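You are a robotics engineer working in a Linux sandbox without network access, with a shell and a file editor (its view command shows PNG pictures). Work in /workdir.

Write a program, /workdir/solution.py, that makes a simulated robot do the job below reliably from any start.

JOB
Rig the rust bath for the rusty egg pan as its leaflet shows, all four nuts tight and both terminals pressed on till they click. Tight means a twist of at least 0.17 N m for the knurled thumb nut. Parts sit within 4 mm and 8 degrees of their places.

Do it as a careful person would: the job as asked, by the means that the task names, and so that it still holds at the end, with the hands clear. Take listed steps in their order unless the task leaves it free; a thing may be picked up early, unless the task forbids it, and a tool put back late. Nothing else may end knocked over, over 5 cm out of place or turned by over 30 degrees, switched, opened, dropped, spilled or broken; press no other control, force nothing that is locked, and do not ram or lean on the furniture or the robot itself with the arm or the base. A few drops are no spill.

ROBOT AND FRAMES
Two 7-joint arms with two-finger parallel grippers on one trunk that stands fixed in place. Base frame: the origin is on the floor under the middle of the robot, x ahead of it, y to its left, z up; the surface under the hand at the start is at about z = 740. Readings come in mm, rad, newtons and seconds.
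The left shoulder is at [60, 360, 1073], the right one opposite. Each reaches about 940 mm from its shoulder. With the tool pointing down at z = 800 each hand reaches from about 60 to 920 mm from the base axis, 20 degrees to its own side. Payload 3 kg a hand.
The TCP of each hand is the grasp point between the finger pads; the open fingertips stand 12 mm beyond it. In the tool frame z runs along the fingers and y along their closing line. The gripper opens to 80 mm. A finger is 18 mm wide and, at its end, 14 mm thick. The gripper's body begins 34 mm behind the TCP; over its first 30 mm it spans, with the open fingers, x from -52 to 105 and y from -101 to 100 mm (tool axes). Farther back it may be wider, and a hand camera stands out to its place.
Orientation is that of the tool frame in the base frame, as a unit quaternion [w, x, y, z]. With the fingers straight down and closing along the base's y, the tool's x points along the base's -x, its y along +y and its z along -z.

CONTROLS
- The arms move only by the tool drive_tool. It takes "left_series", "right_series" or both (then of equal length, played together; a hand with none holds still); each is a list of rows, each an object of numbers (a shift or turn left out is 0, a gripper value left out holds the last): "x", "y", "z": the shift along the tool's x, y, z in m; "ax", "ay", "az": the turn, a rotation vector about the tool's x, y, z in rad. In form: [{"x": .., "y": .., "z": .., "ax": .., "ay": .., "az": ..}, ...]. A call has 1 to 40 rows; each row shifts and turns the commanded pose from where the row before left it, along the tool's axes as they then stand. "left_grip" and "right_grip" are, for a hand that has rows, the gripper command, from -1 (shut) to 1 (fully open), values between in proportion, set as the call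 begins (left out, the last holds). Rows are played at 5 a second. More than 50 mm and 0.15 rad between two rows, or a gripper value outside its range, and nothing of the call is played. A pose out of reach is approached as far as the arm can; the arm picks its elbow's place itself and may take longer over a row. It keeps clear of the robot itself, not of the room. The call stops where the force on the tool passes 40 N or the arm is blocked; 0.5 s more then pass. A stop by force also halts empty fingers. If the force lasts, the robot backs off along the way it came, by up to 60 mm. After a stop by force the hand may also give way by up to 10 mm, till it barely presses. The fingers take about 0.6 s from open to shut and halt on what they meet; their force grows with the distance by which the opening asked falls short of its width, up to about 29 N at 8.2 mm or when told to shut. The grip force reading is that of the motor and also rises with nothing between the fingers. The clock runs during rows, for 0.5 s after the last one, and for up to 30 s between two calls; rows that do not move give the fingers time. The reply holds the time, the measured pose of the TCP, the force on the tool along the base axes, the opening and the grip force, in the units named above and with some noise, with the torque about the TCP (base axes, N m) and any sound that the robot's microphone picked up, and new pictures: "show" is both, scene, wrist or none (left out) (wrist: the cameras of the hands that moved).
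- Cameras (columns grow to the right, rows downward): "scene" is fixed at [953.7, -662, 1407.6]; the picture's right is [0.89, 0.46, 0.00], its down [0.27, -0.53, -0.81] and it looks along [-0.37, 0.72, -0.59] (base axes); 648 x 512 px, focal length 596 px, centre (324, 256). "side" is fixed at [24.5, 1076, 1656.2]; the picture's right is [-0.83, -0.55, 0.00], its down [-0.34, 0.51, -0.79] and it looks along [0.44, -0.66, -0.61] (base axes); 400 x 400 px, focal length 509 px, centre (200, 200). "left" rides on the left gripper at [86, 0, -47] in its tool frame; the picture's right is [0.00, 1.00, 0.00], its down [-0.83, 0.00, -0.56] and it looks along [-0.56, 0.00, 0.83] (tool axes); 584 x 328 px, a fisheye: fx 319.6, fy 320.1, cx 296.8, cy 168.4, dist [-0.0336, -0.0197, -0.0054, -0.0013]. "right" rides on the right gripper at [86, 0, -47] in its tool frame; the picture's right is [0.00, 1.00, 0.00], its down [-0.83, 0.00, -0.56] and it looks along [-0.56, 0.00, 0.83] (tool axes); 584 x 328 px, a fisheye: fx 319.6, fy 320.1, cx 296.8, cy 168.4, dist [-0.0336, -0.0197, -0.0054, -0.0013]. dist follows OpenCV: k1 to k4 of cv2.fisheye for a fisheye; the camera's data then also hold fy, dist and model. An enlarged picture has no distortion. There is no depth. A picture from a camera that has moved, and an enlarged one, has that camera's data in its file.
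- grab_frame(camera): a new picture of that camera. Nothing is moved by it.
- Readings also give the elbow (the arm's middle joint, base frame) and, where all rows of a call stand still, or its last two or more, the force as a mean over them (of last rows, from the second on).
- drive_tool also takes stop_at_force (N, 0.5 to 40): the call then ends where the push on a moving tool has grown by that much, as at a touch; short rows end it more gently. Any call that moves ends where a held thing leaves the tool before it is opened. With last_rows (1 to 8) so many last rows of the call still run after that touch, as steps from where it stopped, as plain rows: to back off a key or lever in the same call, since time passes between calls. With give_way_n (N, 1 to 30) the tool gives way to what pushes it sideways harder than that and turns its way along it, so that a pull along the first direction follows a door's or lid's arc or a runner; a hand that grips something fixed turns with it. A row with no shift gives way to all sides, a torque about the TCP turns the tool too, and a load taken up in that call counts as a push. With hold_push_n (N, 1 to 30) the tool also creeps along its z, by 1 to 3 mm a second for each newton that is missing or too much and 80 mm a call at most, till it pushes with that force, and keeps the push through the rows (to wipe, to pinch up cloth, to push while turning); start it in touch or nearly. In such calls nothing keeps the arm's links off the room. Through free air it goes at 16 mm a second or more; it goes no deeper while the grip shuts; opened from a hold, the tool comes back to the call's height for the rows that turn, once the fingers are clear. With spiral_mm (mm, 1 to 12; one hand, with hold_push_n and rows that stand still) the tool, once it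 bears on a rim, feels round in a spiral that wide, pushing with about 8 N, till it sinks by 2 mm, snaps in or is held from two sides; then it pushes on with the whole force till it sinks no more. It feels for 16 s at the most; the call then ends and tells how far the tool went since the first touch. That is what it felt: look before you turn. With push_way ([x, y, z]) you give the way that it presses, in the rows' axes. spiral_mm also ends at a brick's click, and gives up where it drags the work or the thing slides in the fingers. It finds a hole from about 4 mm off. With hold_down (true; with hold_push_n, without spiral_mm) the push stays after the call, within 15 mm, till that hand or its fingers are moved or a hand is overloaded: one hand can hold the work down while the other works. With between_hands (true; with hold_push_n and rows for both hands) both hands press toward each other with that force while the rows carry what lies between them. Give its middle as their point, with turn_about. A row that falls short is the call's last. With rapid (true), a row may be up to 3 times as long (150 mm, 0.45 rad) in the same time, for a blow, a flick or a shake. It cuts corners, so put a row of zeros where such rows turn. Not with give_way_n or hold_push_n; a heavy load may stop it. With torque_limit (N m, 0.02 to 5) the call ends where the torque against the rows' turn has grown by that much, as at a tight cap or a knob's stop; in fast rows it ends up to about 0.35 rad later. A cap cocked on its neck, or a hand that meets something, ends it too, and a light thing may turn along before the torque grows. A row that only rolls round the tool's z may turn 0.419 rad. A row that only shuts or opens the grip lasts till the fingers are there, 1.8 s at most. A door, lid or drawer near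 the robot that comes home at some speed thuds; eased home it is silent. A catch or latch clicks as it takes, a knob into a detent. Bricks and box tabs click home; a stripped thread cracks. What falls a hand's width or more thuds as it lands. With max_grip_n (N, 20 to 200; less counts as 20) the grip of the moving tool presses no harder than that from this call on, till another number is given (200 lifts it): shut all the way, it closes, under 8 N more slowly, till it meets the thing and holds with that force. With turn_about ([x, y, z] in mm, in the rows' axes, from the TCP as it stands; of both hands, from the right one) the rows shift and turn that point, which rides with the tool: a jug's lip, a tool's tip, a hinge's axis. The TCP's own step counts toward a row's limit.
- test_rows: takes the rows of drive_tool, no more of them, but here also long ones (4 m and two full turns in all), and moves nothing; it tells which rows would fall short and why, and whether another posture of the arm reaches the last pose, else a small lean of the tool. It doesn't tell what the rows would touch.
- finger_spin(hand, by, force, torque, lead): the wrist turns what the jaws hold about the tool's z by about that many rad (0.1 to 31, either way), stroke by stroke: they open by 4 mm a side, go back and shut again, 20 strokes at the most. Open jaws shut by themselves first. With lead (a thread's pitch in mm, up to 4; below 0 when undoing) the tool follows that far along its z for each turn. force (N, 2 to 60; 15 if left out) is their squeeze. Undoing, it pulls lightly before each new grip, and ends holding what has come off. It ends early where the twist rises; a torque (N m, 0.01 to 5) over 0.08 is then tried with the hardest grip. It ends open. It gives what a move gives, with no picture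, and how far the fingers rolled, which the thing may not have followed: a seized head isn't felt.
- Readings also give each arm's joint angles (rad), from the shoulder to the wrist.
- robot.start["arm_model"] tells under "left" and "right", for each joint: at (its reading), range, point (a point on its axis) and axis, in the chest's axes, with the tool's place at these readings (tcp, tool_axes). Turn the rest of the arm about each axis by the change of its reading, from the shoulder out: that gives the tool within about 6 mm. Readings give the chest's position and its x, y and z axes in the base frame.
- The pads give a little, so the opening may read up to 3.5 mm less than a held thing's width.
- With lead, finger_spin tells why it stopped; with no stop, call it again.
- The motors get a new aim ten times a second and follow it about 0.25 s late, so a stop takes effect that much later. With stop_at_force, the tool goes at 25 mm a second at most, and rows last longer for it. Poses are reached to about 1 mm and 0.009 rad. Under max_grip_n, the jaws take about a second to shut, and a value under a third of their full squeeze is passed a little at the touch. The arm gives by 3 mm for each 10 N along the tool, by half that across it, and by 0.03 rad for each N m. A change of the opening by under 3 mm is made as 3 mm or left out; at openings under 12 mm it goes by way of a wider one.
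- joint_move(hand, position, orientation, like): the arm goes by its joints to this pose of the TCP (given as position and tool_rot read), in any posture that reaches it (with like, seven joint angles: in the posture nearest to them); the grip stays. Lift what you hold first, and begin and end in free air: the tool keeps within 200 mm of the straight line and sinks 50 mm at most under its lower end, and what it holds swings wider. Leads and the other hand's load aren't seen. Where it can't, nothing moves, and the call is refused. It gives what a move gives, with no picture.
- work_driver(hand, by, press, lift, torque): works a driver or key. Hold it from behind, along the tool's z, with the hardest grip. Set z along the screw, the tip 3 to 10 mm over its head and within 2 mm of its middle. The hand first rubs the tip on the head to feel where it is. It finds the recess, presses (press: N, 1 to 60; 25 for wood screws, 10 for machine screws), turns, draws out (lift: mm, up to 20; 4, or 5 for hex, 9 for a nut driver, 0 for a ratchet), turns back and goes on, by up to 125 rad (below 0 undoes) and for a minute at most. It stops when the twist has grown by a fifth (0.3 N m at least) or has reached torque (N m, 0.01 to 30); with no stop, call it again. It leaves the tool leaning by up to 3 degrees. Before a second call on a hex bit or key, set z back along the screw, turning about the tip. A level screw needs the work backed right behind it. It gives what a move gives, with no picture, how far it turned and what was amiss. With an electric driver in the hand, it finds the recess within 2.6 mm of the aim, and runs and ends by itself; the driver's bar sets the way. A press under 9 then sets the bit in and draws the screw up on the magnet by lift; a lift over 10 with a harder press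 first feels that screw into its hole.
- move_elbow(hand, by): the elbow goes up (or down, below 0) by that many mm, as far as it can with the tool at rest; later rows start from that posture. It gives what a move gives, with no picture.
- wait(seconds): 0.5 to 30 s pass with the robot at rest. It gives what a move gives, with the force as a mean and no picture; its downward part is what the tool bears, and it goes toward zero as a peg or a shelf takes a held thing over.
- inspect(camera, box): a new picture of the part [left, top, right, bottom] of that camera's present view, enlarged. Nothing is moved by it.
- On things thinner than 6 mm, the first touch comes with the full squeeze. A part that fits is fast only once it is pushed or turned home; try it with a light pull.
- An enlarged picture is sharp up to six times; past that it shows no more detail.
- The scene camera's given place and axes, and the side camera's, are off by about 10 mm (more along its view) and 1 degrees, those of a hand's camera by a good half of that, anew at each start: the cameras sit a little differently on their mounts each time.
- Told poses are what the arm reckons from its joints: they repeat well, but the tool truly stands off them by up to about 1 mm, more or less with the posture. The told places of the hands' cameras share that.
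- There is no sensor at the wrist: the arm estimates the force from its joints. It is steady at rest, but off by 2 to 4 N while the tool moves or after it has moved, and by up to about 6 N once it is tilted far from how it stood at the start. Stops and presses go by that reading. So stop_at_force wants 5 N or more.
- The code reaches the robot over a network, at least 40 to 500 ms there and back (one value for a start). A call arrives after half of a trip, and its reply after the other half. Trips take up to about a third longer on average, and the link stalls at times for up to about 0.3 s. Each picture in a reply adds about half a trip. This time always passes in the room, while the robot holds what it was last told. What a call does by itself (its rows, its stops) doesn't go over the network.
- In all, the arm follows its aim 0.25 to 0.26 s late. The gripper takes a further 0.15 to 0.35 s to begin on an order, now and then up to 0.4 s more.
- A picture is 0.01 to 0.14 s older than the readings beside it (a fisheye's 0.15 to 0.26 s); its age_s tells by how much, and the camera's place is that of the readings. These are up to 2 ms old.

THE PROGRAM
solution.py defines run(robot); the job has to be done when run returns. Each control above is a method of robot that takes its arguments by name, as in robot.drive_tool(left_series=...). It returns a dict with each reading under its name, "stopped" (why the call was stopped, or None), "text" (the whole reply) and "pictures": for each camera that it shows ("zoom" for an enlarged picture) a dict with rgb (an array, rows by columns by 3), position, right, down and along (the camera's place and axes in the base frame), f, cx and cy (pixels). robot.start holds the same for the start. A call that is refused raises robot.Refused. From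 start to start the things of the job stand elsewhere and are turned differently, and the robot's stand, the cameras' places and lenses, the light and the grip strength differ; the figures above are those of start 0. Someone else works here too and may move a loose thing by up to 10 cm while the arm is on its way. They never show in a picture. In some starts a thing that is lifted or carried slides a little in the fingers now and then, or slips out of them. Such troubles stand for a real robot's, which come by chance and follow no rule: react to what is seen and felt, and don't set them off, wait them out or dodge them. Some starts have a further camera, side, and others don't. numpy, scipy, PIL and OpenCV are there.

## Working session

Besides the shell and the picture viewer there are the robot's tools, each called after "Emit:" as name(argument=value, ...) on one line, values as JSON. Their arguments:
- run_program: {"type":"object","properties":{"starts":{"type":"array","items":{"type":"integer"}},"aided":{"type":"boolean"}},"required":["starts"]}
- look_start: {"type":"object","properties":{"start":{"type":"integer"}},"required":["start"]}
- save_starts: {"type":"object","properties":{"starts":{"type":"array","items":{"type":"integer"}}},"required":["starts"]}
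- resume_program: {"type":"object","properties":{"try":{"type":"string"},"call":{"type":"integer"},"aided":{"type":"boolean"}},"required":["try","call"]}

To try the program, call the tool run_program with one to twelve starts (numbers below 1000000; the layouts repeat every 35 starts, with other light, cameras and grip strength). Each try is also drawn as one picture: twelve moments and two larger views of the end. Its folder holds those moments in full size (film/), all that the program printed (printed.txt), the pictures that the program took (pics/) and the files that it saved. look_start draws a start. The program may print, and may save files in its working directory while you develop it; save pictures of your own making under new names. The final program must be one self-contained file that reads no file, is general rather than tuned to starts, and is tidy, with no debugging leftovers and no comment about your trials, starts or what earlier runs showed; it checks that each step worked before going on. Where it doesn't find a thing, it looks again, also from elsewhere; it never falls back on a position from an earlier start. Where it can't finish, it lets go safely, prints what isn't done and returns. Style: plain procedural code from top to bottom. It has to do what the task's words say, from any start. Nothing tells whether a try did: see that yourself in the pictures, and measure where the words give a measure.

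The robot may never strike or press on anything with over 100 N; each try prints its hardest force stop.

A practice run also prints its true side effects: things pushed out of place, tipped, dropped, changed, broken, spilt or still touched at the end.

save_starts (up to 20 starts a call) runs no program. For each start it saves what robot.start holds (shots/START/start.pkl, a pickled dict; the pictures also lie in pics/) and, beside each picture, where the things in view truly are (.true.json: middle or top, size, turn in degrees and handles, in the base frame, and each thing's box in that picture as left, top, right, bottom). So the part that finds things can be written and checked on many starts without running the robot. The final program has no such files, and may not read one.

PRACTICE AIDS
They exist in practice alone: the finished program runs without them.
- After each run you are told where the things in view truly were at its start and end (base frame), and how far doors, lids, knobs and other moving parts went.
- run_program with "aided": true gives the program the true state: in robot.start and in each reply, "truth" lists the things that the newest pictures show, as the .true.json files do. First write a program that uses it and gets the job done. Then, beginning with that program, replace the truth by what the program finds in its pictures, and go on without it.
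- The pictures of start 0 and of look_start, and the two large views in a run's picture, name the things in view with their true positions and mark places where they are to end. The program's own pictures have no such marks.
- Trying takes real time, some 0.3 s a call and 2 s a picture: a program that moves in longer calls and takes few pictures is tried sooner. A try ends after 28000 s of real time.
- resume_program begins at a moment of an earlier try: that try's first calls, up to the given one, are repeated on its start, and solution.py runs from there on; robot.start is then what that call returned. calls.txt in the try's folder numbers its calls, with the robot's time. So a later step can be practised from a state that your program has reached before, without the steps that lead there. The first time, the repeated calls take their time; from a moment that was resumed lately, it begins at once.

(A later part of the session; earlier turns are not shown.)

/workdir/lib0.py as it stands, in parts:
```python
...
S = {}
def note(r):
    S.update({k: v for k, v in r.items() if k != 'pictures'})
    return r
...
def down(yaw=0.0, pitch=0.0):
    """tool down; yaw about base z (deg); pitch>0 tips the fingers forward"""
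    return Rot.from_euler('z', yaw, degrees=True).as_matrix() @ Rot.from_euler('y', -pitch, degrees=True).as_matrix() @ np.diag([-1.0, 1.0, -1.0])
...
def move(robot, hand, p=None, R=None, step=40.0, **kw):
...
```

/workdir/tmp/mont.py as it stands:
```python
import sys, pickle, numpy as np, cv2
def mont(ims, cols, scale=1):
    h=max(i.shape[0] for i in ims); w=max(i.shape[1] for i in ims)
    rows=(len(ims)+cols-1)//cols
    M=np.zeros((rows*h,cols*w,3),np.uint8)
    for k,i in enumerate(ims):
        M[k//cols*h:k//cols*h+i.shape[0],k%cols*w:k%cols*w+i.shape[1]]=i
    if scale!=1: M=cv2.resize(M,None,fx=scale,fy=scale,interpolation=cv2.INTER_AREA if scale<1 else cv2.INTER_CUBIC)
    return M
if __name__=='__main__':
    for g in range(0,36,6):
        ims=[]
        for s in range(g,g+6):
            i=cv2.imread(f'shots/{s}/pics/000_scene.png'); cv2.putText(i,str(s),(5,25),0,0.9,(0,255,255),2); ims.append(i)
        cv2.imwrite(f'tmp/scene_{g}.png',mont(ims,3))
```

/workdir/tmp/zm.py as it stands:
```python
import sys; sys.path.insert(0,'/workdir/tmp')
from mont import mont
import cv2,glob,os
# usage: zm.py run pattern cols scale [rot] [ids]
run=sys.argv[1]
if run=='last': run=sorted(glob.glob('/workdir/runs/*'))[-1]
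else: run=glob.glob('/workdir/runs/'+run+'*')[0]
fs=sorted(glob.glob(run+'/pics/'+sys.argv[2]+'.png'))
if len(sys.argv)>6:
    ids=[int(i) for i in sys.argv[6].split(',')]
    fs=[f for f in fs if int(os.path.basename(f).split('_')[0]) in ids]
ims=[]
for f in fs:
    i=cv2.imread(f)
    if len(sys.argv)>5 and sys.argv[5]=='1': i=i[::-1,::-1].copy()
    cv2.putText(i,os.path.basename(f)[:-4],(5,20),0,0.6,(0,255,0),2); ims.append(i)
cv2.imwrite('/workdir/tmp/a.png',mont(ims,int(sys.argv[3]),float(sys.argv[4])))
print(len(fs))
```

Emit:
run_program(starts=[2])

```text
start 2: the program ran to its end; ended at 38 s after 38 calls; force stops 0; side effects: none; picture: runs/007_start2/film.png
truly, at the start (base frame, mm): plastic screen middle [658.0, 105.0, 814.0], turned -90.0 degrees; plastic screen middle [713.0, 105.0, 814.0], turned -90.0 degrees; steel anode middle [545.0, -80.0, 825.0], turned -90.0 degrees; steel anode middle [545.0, -135.0, 825.0], turned -90.0 degrees; steel anode middle [545.0, -190.0, 825.0], turned -90.0 degrees; steel anode middle [545.0, -245.0, 825.0], turned -90.0 degrees; rusty egg pan middle [650.0, -120.0, 840.0], turned -90.0 degrees; wooden bridge middle [637.0, 380.0, 772.0], turned -90.0 degrees; short copper link middle [430.0, 380.0, 767.0], turned -90.0 degrees; short copper link middle [478.0, 380.0, 767.0], turned -90.0 degrees; long copper link middle [526.0, 380.0, 767.0], turned -90.0 degrees; copper terminal link middle [574.0, 380.0, 775.0], turned -90.0 degrees; stem thermometer middle [696.0, -120.0, 764.0], turned 23.0 degrees; knurled thumb nut middle [651.0, -284.0, 760.0], turned 114.0 degrees; knurled thumb nut middle [511.0, -113.0, 760.0], turned 2.0 degrees; knurled thumb nut middle [601.0, -130.0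, 760.0], turned -31.0 degrees
truly, at the end (base frame, mm): plastic screen middle [658.0, 105.0, 814.0], turned -90.0 degrees; plastic screen middle [713.0, 105.0, 814.0], turned -90.0 degrees; steel anode middle [545.0, -80.0, 825.0], turned -90.0 degrees; steel anode middle [545.0, -135.0, 825.0], turned -90.0 degrees; steel anode middle [545.0, -190.0, 825.0], turned -90.0 degrees; steel anode middle [545.0, -245.0, 825.0], turned -90.0 degrees; rusty egg pan middle [650.0, -120.0, 840.0], turned -90.0 degrees; wooden bridge middle [637.0, 380.0, 772.0], turned -90.0 degrees; short copper link middle [430.0, 380.0, 767.0], turned -90.0 degrees; short copper link middle [478.0, 380.0, 767.0], turned -90.0 degrees; long copper link middle [526.0, 380.0, 767.0], turned -90.0 degrees; copper terminal link middle [574.0, 380.0, 775.0], turned -90.0 degrees; stem thermometer middle [696.0, -120.0, 764.0], turned 23.0 degrees; knurled thumb nut middle [651.0, -284.0, 760.0], turned 114.0 degrees; knurled thumb nut middle [511.0, -113.0, 760.0], turned 2.0 degrees; knurled thumb nut middle [601.0, -130.0, 760.0], turned -31.0 degrees
y 0.0003 [500.2, 60.7, 999.9] [-0.002, 0.0, 1.0, -0.001] [1.0, 0.7, -0.5] 23.3
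y 0.0003 [500.2, 60.7, 999.9] [-0.002, 0.0, 1.0, -0.001] [1.0, 0.6, -0.6] 24.1
y -0.0003 [500.2, 60.7, 999.9] [-0.002, 0.0, 1.0, -0.001] [1.0, 0.8, -0.6] 24.8
y -0.0003 [500.2, 60.7, 999.9] [-0.002, 0.0, 1.0, -0.001] [1.0, 0.7, -0.5] 25.6
y -0.0003 [500.2, 60.7, 999.9] [-0.002, 0.0, 1.0, 0.0] [1.0, 0.7, -0.6] 26.4
y -0.0003 [500.2, 60.7, 999.9] [-0.002, 0.0, 1.0, -0.001] [0.9, 0.7, -0.6] 27.1
y 0.001 [500.2, 60.7, 999.9] [-0.002, 0.0, 1.0, -0.001] [1.0, 0.6, -0.5] 27.9
y 0.001 [500.4, 61.5, 999.9] [-0.002, 0.0, 1.0, -0.001] [1.1, -0.4, -0.8] 28.7
y -0.001 [500.1, 60.7, 1000.1] [-0.002, 0.0, 1.0, 0.0] [0.8, 0.4, -1.2] 29.5
y -0.001 [499.8, 60.0, 999.9] [-0.003, 0.0, 1.0, -0.001] [1.5, 0.2, -1.3] 30.2
y 0.02 [500.8, 79.7, 1000.0] [-0.002, 0.0, 1.0, -0.001] [0.8, -1.5, -1.7] 31.0
y -0.02 [500.5, 60.2, 999.8] [-0.003, -0.001, 1.0, 0.0] [1.1, 0.7, -0.5] 31.8
y 0.02 [500.4, 79.7, 999.9] [-0.002, 0.0, 1.0, -0.002] [1.1, -1.9, -1.3] 32.5
y -0.02 [500.0, 60.7, 999.7] [-0.003, -0.001, 1.0, 0.0] [1.2, 1.0, -1.5] 33.3
wait [499.9, 60.5, 999.7] [-0.002, 0.0, 1.0, -0.001]
wait [499.9, 60.4, 999.7] [-0.002, 0.0, 1.0, -0.001]
time_s: 37.4
left_position: [499.9, 60.4, 999.7]
left_tool_rot: [-0.002, 0.0, 1.0, -0.001]
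left_ft_force: [0.8, 0.8, -0.4]
left_mean force: [0.8, 0.74, -0.37]
left_wrist_torque: [0.01, 0.11, 0.04]
left_gripper_width: 79.8
left_finger_force: 0.1
left_joint angles: [1.979, 0.244, -1.417, 2.204, 0.307, 0.925, 0.377]
left_elbow: [99.9, 245.9, 1377.0]
right_position: [500.4, -102.4, 1056.7]
right_tool_rot: [-0.326, 0.628, -0.627, -0.326]
right_ft_force: [-2.1, -0.7, 0.1]
right_mean force: [-2.14, -0.65, 0.12]
right_wrist_torque: [-0.1, -0.32, 0.06]
right_gripper_width: 80.0
right_finger_force: 0.0
right_joint angles: [0.524, -0.152, -0.215, 2.429, 1.204, 0.949, -2.068]
right_elbow: [96.0, -359.0, 1398.1]
chest position: [-0.0, 0.1, 1072.8]
chest axes: [[1.0, 0.0, 0.0], [0.0, 1.0, 0.0], [0.0, 0.0, 1.0]]
{'stopped': None, 'text': 'left hand would fall short: row 2 (row 2: joint 2, 7 at its end (1 is at the shoulder); short by 1.0 mm and 0.681 rad; another posture of the arm reaches the last pose)', 'left hand would fall short': 'row 2 (row 2: joint 2, 7 at its end (1 is at the shoulder); short by 1.0 mm and 0.681 rad; another posture of the arm reaches the last pose)', 'pictures': {}}
{'stopped': None, 'text': 'every row is in reach', 'every row is in reach': '', 'pictures': {}}
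```

```bash
cd /workdir; python3 tmp/zm.py last '*zoom' 3 0.8 1; head -50 $(ls -d runs/* | tail -1)/printed.txt
```

```text
6
move left [ 500.   60. 1000.] -> [ 499.9   59.8 1000. ] rot err [-0.001 -0.002 -0.005] None F [0.5, 1.4, 0.7] t 1.8
move right [ 500.  -102.2 1056.7] -> [ 500.6 -102.2 1057.1] rot err [-0.001  0.    -0.004] None F [-0.8, -1.8, -0.5] t 5.1
zoom [233, 104, 361, 232] 4.43 times; it has an f, cx and cy of its own
move left [ 500.   60. 1000.] -> [ 500.    60.  1000.2] rot err [ 0.001 -0.001 -0.006] None F [1.7, -0.7, -1.6] t 11.3
zoom [220, 91, 373, 244] 3.65 times; it has an f, cx and cy of its own
move left [ 500.   60. 1000.] -> [ 500.    59.9 1000.3] rot err [-0.001  0.004  0.007] None F [1.6, -0.8, 0.0] t 12.7
zoom [259, 130, 335, 206] 6.82 times; it has an f, cx and cy of its own
zoom [158, 80, 436, 328] 1.74 times; it has an f, cx and cy of its own
move left [ 500.   60. 1000.] -> [ 499.6   59.4 1000.1] rot err [0.    0.006 0.004] None F [0.9, -0.2, -1.1] t 17.7
zoom [252, 122, 343, 213] 6.32 times; it has an f, cx and cy of its own
zoom [197, 81, 472, 328] 1.71 times; it has an f, cx and cy of its own
zero [499.8, 59.8, 1000.1] [-0.002, 0.0, 1.0, 0.0] 18.6
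zero [499.8, 59.8, 1000.1] [-0.002, 0.0, 1.0, -0.001] 19.4
zero [499.8, 59.8, 1000.1] [-0.002, 0.0, 1.0, -0.001] 20.2
zero [499.8, 59.8, 1000.1] [-0.002, 0.0, 1.0, -0.001] 21.0
y 0.0003 [500.3, 60.7, 1000.0] [-0.002, 0.0, 1.0, -0.001] [1.0, 0.7, -0.5] 21.7
y 0.0003 [500.2, 60.7, 999.9] [-0.002, 0.0, 1.0, -0.001] [1.0, 0.7, -0.6] 22.5
y 0.0003 [500.2, 60.7, 999.9] [-0.002, 0.0, 1.0, -0.001] [1.0, 0.7, -0.5] 23.3
y 0.0003 [500.2, 60.7, 999.9] [-0.002, 0.0, 1.0, -0.001] [1.0, 0.6, -0.6] 24.1
y -0.0003 [500.2, 60.7, 999.9] [-0.002, 0.0, 1.0, -0.001] [1.0, 0.8, -0.6] 24.8
y -0.0003 [500.2, 60.7, 999.9] [-0.002, 0.0, 1.0, -0.001] [1.0, 0.7, -0.5] 25.6
y -0.0003 [500.2, 60.7, 999.9] [-0.002, 0.0, 1.0, 0.0] [1.0, 0.7, -0.6] 26.4
y -0.0003 [500.2, 60.7, 999.9] [-0.002, 0.0, 1.0, -0.001] [0.9, 0.7, -0.6] 27.1
y 0.001 [500.2, 60.7, 999.9] [-0.002, 0.0, 1.0, -0.001] [1.0, 0.6, -0.5] 27.9
y 0.001 [500.4, 61.5, 999.9] [-0.002, 0.0, 1.0, -0.001] [1.1, -0.4, -0.8] 28.7
y -0.001 [500.1, 60.7, 1000.1] [-0.002, 0.0, 1.0, 0.0] [0.8, 0.4, -1.2] 29.5
y -0.001 [499.8, 60.0, 999.9] [-0.003, 0.0, 1.0, -0.001] [1.5, 0.2, -1.3] 30.2
y 0.02 [500.8, 79.7, 1000.0] [-0.002, 0.0, 1.0, -0.001] [0.8, -1.5, -1.7] 31.0
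y -0.02 [500.5, 60.2, 999.8] [-0.003, -0.001, 1.0, 0.0] [1.1, 0.7, -0.5] 31.8
y 0.02 [500.4, 79.7, 999.9] [-0.002, 0.0, 1.0, -0.002] [1.1, -1.9, -1.3] 32.5
y -0.02 [500.0, 60.7, 999.7] [-0.003, -0.001, 1.0, 0.0] [1.2, 1.0, -1.5] 33.3
wait [499.9, 60.5, 999.7] [-0.002, 0.0, 1.0, -0.001]
wait [499.9, 60.4, 999.7] [-0.002, 0.0, 1.0, -0.001]
time_s: 37.4
left_position: [499.9, 60.4, 999.7]
left_tool_rot: [-0.002, 0.0, 1.0, -0.001]
left_ft_force: [0.8, 0.8, -0.4]
left_mean force: [0.8, 0.74, -0.37]
left_wrist_torque: [0.01, 0.11, 0.04]
left_gripper_width: 79.8
left_finger_force: 0.1
left_joint angles: [1.979, 0.244, -1.417, 2.204, 0.307, 0.925, 0.377]
left_elbow: [99.9, 245.9, 1377.0]
right_position: [500.4, -102.4, 1056.7]
right_tool_rot: [-0.326, 0.628, -0.627, -0.326]
right_ft_force: [-2.1, -0.7, 0.1]
right_mean force: [-2.14, -0.65, 0.12]
right_wrist_torque: [-0.1, -0.32, 0.06]
right_gripper_width: 80.0
right_finger_force: 0.0
```

View /workdir/tmp/a.png

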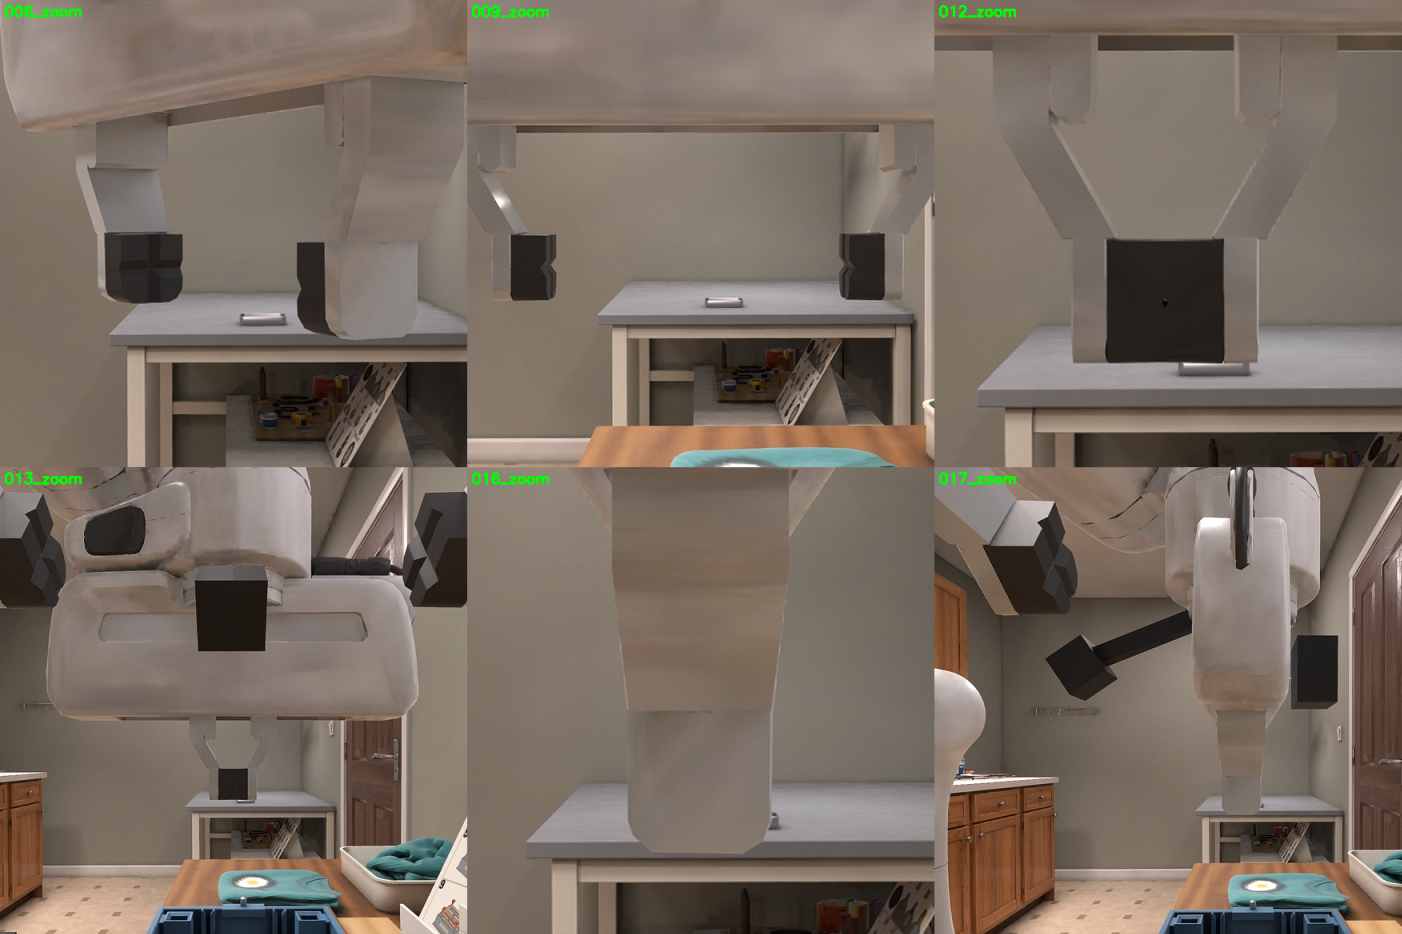

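```bash
cd /workdir; cat lib0.py > solution.py; cat >> solution.py <<'E'
def run(robot):
    note(robot.start)
    P=np.array([440,-300,900.])
    move(robot,'right',[440,-300,1050],down(0,0),grip=-1)
    move(robot,'right',P,down(0,0))
    def st(t): print(t,S['right_position'],S['right_tool_rot'],S['right_ft_force'],S['time_s'],S['stopped'])
    for k in range(10):
        r=note(robot.drive_tool(right_series=[{'y':0.0003}])); st('y.3')
    for k in range(5):
        r=note(robot.drive_tool(right_series=[{'ax':0.002}])); st('ax')
    move(robot,'right',[440,-230,790],down(0,0))
    r=move(robot,'right',[440,-230,750],down(0,0),step=4,stop_at_force=6); print(r['text'])
    r=note(robot.wait(seconds=0.5)); st('wait')
    r=note(robot.drive_tool(right_series=[{'z':0.0}])); st('0')
    r=note(robot.drive_tool(right_series=[{'z':0.002}])); st('+2')
    r=note(robot.drive_tool(right_series=[{'z':0.002}])); st('+2')
    r=note(robot.drive_tool(right_series=[{'z':0.0}])); st('0')
    r=note(robot.drive_tool(right_series=[{'z':0.002}])); st('+2')
    r=note(robot.drive_tool(right_series=[{'z':0.0}])); st('0')
    r=note(robot.drive_tool(right_series=[{'z':-0.02}])); st('-20')
    r=note(robot.drive_tool(right_series=[{'z':0.0}]*10,hold_push_n=8)); st('push'); print(r['text'])
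    r=note(robot.drive_tool(right_series=[{'z':0.0}])); st('0')
    r=note(robot.drive_tool(right_series=[{'z':-0.02}])); st('-20')
    r=note(robot.drive_tool(right_series=[{'z':0.0}]*10,hold_push_n=10,spiral_mm=3)); st('spiral'); print(r['text'])
    r=note(robot.drive_tool(right_series=[{'z':-0.02}])); st('-20')
E
```

```text
(no output)
```

Emit:
run_program(starts=[2])

```text
start 2: the program ran to its end; ended at 39 s after 32 calls; force stops 1, the hardest at 45 N; side effects: none; picture: runs/008_start2/film.png
truly, at the start (base frame, mm): plastic screen middle [658.0, 105.0, 814.0], turned -90.0 degrees; plastic screen middle [713.0, 105.0, 814.0], turned -90.0 degrees; steel anode middle [545.0, -80.0, 825.0], turned -90.0 degrees; steel anode middle [545.0, -135.0, 825.0], turned -90.0 degrees; steel anode middle [545.0, -190.0, 825.0], turned -90.0 degrees; steel anode middle [545.0, -245.0, 825.0], turned -90.0 degrees; rusty egg pan middle [650.0, -120.0, 840.0], turned -90.0 degrees; wooden bridge middle [637.0, 380.0, 772.0], turned -90.0 degrees; short copper link middle [430.0, 380.0, 767.0], turned -90.0 degrees; short copper link middle [478.0, 380.0, 767.0], turned -90.0 degrees; long copper link middle [526.0, 380.0, 767.0], turned -90.0 degrees; copper terminal link middle [574.0, 380.0, 775.0], turned -90.0 degrees; stem thermometer middle [696.0, -120.0, 764.0], turned 23.0 degrees; knurled thumb nut middle [651.0, -284.0, 760.0], turned 114.0 degrees; knurled thumb nut middle [511.0, -113.0, 760.0], turned 2.0 degrees; knurled thumb nut middle [601.0, -130.0, 760.0], turned -31.0 degrees
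truly, at the end (base frame, mm): plastic screen middle [658.0, 105.0, 814.0], turned -90.0 degrees; plastic screen middle [713.0, 105.0, 814.0], turned -90.0 degrees; steel anode middle [545.0, -80.0, 825.0], turned -90.0 degrees; steel anode middle [545.0, -135.0, 825.0], turned -90.0 degrees; steel anode middle [545.0, -190.0, 825.0], turned -90.0 degrees; steel anode middle [545.0, -245.0, 825.0], turned -90.0 degrees; rusty egg pan middle [650.0, -120.0, 840.0], turned -90.0 degrees; wooden bridge middle [637.0, 380.0, 772.0], turned -90.0 degrees; short copper link middle [430.0, 380.0, 767.0], turned -90.0 degrees; short copper link middle [478.0, 380.0, 767.0], turned -90.0 degrees; long copper link middle [526.0, 380.0, 767.0], turned -90.0 degrees; copper terminal link middle [574.0, 380.0, 775.0], turned -90.0 degrees; stem thermometer middle [696.0, -120.0, 764.0], turned 23.0 degrees; knurled thumb nut middle [651.0, -284.0, 760.0], turned 114.0 degrees; knurled thumb nut middle [511.0, -113.0, 760.0], turned 2.0 degrees; knurled thumb nut middle [601.0, -130.0, 760.0], turned -31.0 degrees
 1.0, 0.002] [-0.7, -3.2, 4.2] 27.4 None
time_s: 27.4
left_position: [509.6, 223.8, 1089.4]
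left_tool_rot: [0.0, 0.0, 1.0, 0.0]
left_ft_force: [0.2, 0.4, -0.3]
left_mean force: [0.2, 0.34, -0.27]
left_wrist_torque: [-0.12, 0.0, -0.14]
left_gripper_width: 80.0
left_finger_force: 0.0
left_joint angles: [0.141, -0.25, 0.143, 2.295, 0.04, 1.094, 0.264]
left_elbow: [59.1, 347.8, 1399.1]
right_position: [440.4, -229.7, 764.2]
right_tool_rot: [0.001, 0.0, 1.0, 0.002]
right_ft_force: [-0.7, -3.2, 4.2]
right_mean force: [-0.75, -1.76, 2.25]
right_wrist_torque: [0.17, -0.1, 0.16]
right_gripper_width: 0.0
right_finger_force: 27.4
right_joint angles: [0.25, 0.347, 0.052, 2.67, -0.115, 0.122, 0.414]
right_elbow: [237.9, -310.2, 1341.9]
right joints allow a turn about the tool's z of: [2.618, -4.887]
chest position: [-0.0, 0.1, 1072.8]
chest axes: [[1.0, 0.0, 0.0], [0.0, 1.0, 0.0], [0.0, 0.0, 1.0]]
0 [440.4, -229.7, 764.2] [0.0, 0.0, 1.0, 0.002] [-0.8, -3.2, 4.4] 28.2 None
-20 [440.2, -229.9, 783.2] [0.001, 0.0, 1.0, 0.002] [-0.6, -1.6, -0.4] 28.9 None
spiral [437.2, -228.2, 764.3] [0.0, -0.013, 1.0, 0.0] [-1.2, -2.3, 0.2] 38.7 stopped in row 10 (right hand): the force on the tool passed its limit at 45 N (the readings are from after the stop); the commanded pose is now the measured one
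time_s: 38.7
left_position: [509.6, 223.8, 1089.4]
left_tool_rot: [0.0, 0.0, 1.0, 0.0]
left_ft_force: [0.8, -0.4, -1.1]
left_mean force: [0.52, -0.77, -1.15]
left_wrist_torque: [0.11, 0.01, -0.03]
left_gripper_width: 80.0
left_finger_force: 0.1
left_joint angles: [0.141, -0.25, 0.143, 2.295, 0.04, 1.094, 0.264]
left_elbow: [59.1, 347.8, 1399.1]
right_position: [437.2, -228.2, 764.3]
right_tool_rot: [0.0, -0.013, 1.0, 0.0]
right_ft_force: [-1.2, -2.3, 0.2]
right_mean force: [-0.72, -1.55, 6.94]
right_wrist_torque: [0.04, -0.21, 0.07]
right_gripper_width: 0.0
right_finger_force: 1.1
right_joint angles: [0.264, 0.344, 0.044, 2.677, -0.126, 0.12, 0.403]
right_elbow: [236.9, -309.0, 1342.9]
right joints allow a turn about the tool's z of: [2.618, -4.887]
the right tool went since the first touch: [-3.1, 1.4, 0.0]
chest position: [-0.0, 0.0, 1072.8]
chest axes: [[1.0, 0.0, 0.0], [0.0, 1.0, 0.0001], [0.0, -0.0001, 1.0]]
stops so far: 1, the hardest at 45 N
stopped in row 10 (right hand): the force on the tool passed its limit at 45 N (the readings are from after the stop); the commanded pose is now the measured one
-20 [437.1, -228.1, 783.1] [0.0, -0.013, 1.0, 0.0] [-1.3, -2.3, -0.7] 39.4 None
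```

```bash
cd /workdir; grep -v -e '^left' -e chest -e elbow -e 'joint ang' $(ls -d runs/* | tail -1)/printed.txt | head -36
```

```text
move right [ 440. -300. 1050.] -> [ 440.  -299.8 1050. ] rot err [ 0.004 -0.006 -0.002] None F [-1.1, -1.1, -0.2] t 1.6
move right [ 440. -300.  900.] -> [ 439.2 -299.7  900.1] rot err [-0.002  0.008  0.   ] None F [-0.6, -3.1, 0.5] t 3.0
y.3 [439.2, -299.6, 900.1] [-0.003, -0.001, 1.0, 0.001] [-1.0, -3.5, 0.1] 3.7 None
y.3 [439.2, -299.6, 900.1] [-0.003, -0.001, 1.0, 0.001] [-1.0, -3.5, 0.0] 4.5 None
y.3 [439.8, -298.7, 900.2] [-0.003, 0.0, 1.0, 0.001] [-1.2, -3.4, 0.3] 5.3 None
y.3 [439.7, -298.7, 900.2] [-0.003, -0.001, 1.0, 0.001] [-1.3, -3.6, 0.2] 6.0 None
y.3 [439.7, -298.7, 900.2] [-0.003, -0.001, 1.0, 0.001] [-1.3, -3.6, 0.2] 6.8 None
y.3 [438.6, -298.3, 900.2] [-0.003, 0.0, 1.0, 0.001] [-1.3, -2.7, 0.8] 7.6 None
y.3 [438.9, -297.2, 900.0] [-0.003, 0.0, 1.0, 0.001] [-1.6, -2.7, 1.1] 8.4 None
y.3 [438.9, -297.2, 900.0] [-0.003, -0.001, 1.0, 0.001] [-1.5, -2.6, 1.1] 9.1 None
y.3 [438.9, -297.2, 900.0] [-0.003, -0.001, 1.0, 0.001] [-1.5, -2.7, 1.1] 9.9 None
y.3 [438.9, -297.2, 900.0] [-0.003, -0.001, 1.0, 0.001] [-1.6, -2.6, 1.0] 10.7 None
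ax [438.9, -297.2, 900.0] [-0.003, -0.001, 1.0, 0.001] [-1.5, -2.6, 1.1] 11.4 None
ax [438.9, -297.2, 900.0] [-0.003, -0.001, 1.0, 0.001] [-1.6, -2.7, 1.1] 12.2 None
ax [438.9, -297.2, 900.0] [-0.003, -0.001, 1.0, 0.001] [-1.5, -2.7, 1.1] 13.0 None
ax [438.9, -297.2, 900.0] [-0.003, -0.001, 1.0, 0.001] [-1.5, -2.6, 1.1] 13.8 None
ax [438.9, -297.2, 900.0] [-0.004, 0.0, 1.0, -0.003] [-1.5, -2.2, 1.0] 14.5 None
move right [ 440. -230.  790.] -> [ 440.  -229.8  790. ] rot err [0.006 0.002 0.   ] None F [-0.6, -1.8, 1.9] t 15.9
move right [ 440. -230.  750.] -> [ 440.8 -229.1  764.4] rot err [-0.004  0.     0.   ] stopped in row 9 (right hand): the force on the tool changed by as much as was asked; the commanded pose now lies on the row's line, as far along as the tool got F [-3.3, -1.6, 0.1] t 18.4
time_s: 18.4
right_position: [440.8, -229.1, 764.4]
right_tool_rot: [0.0, 0.0, 1.0, 0.002]
right_ft_force: [-3.3, -1.6, 0.1]
right_wrist_torque: [0.1, -0.36, 0.06]
right_gripper_width: 0.0
right_finger_force: 27.1
right joints allow a turn about the tool's z of: [2.618, -4.887]
stopped in row 9 (right hand): the force on the tool changed by as much as was asked; the commanded pose now lies on the row's line, as far along as the tool got
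wait [440.9, -229.1, 764.3] [0.001, 0.0, 1.0, 0.002] [-3.3, -1.2, 0.5] 19.4 None
0 [440.9, -229.1, 764.3] [0.001, 0.0, 1.0, 0.002] [-3.3, -1.3, 0.5] 20.2 None
+2 [440.9, -229.1, 764.3] [0.0, 0.0, 1.0, 0.002] [-4.8, -1.7, 6.2] 21.0 None
+2 [440.9, -229.1, 764.2] [0.0, 0.0, 1.0, 0.001] [-6.6, -2.4, 11.3] 21.7 None
0 [440.9, -229.1, 764.2] [0.001, 0.0, 1.0, 0.002] [-6.3, -2.5, 11.4] 22.5 None
+2 [440.9, -229.1, 764.2] [0.001, 0.0, 1.0, 0.002] [-7.9, -3.2, 17.3] 23.3 None
0 [440.9, -229.1, 764.2] [0.001, 0.0, 1.0, 0.002] [-7.8, -3.1, 17.1] 24.1 None
-20 [440.1, -230.0, 777.7] [0.001, 0.0, 1.0, 0.002] [-2.9, -0.9, -0.4] 24.8 None
```

```bash
cd /workdir
cat > lib1.py <<'E'
import numpy as np, cv2, math
from scipy.spatial.transform import Rotation as Rot
S = {}; CMD = {}
def note(r):
    S.update({k: v for k, v in r.items() if k != 'pictures'})
    return r
def pose(hand):
    q = S[hand + '_tool_rot']
    return np.array(S[hand + '_position'], float), Rot.from_quat([q[1], q[2], q[3], q[0]]).as_matrix()
def down(yaw=0.0, pitch=0.0):
    return Rot.from_euler('z', yaw, degrees=True).as_matrix() @ Rot.from_euler('y', -pitch, degrees=True).as_matrix() @ np.diag([-1.0, 1.0, -1.0])
def rows_to(p0, R0, p1, R1, step=40.0, turn=0.14):
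    rv = Rot.from_matrix(R0.T @ R1).as_rotvec()
    n = max(1, int(math.ceil(max(np.linalg.norm(p1 - p0) / step, np.linalg.norm(rv) / turn))))
    rows = []
    R = R0
    for i in range(n):
        d = R.T @ (p1 - p0) / n / 1000
        rows.append(dict(x=d[0], y=d[1], z=d[2], ax=rv[0] / n, ay=rv[1] / n, az=rv[2] / n))
        R = R @ Rot.from_rotvec(rv / n).as_matrix()
    return [{k: float(v) for k, v in r.items()} for r in rows]
def move(robot, hand, p=None, R=None, step=40.0, **kw):
    p0, R0 = CMD.get(hand) or pose(hand)
    p = p0 if p is None else np.array(p, float)
    R = R0 if R is None else R
    rows = rows_to(p0, R0, p, R, step)
    if 'grip' in kw: kw[hand + '_grip'] = kw.pop('grip')
    r = note(robot.drive_tool(**{hand + '_series': rows+[{'x':0.0}]}, **kw))
    p1, R1 = pose(hand)
    e=np.linalg.norm(p1-p); a=np.linalg.norm(Rot.from_matrix(R.T @ R1).as_rotvec())
    CMD[hand]=(p,R)
    if r['stopped'] or e>3 or a>0.03:
        CMD[hand]=(p1,R1)
        print('move', hand, np.round(p, 1), '->', p1, 'rot err', round(a, 3), r['stopped'], S[hand+'_joint angles'])
    return r
def look_pose(P, dist, yaw, pitch):
    R = down(yaw, pitch)
    cam = np.asarray(P, float) - dist * (R @ np.array([-0.563, 0, 0.8265]))
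    return cam - R @ np.array([86, 0, -47.0]), R
def shot(robot, hand, P, dist, yaw, pitch, box=(133,4,461,328)):
    p, R = look_pose(P, dist, yaw, pitch)
    r = move(robot, hand, p, R)
    return robot.inspect(camera=hand, box=list(box))['pictures']['zoom']
E
cat lib1.py > solution.py; cat >> solution.py <<'E'
def run(robot):
    note(robot.start)
    b=[t for t in robot.start['truth'] if t['name']=='wooden bridge'][0]['centre']
    O=np.array([b[0]-137,b[1]-275,0.])
    T=O+[0,0,855]
    move(robot,'left',[450,450,1100],down(45))
    for yaw,pitch in ((0,-30),(-50,0),(40,-5),(130,-5)):
        shot(robot,'right',T,265,yaw,pitch)
    shot(robot,'right',O+[-20,-260,752],400,0,-30)
    robot.inspect(camera='right',box=[143,10,303,170]); robot.inspect(camera='right',box=[290,10,450,170])
    shot(robot,'right',O+[140,-260,752],400,0,-30)
    move(robot,'right',[450,-400,1100],down(45))
    for yaw,pitch in ((0,-30),(-50,0),(40,-5),(110,-5)):
        shot(robot,'left',T,265,yaw,pitch)
E
```

```text
(no output)
```

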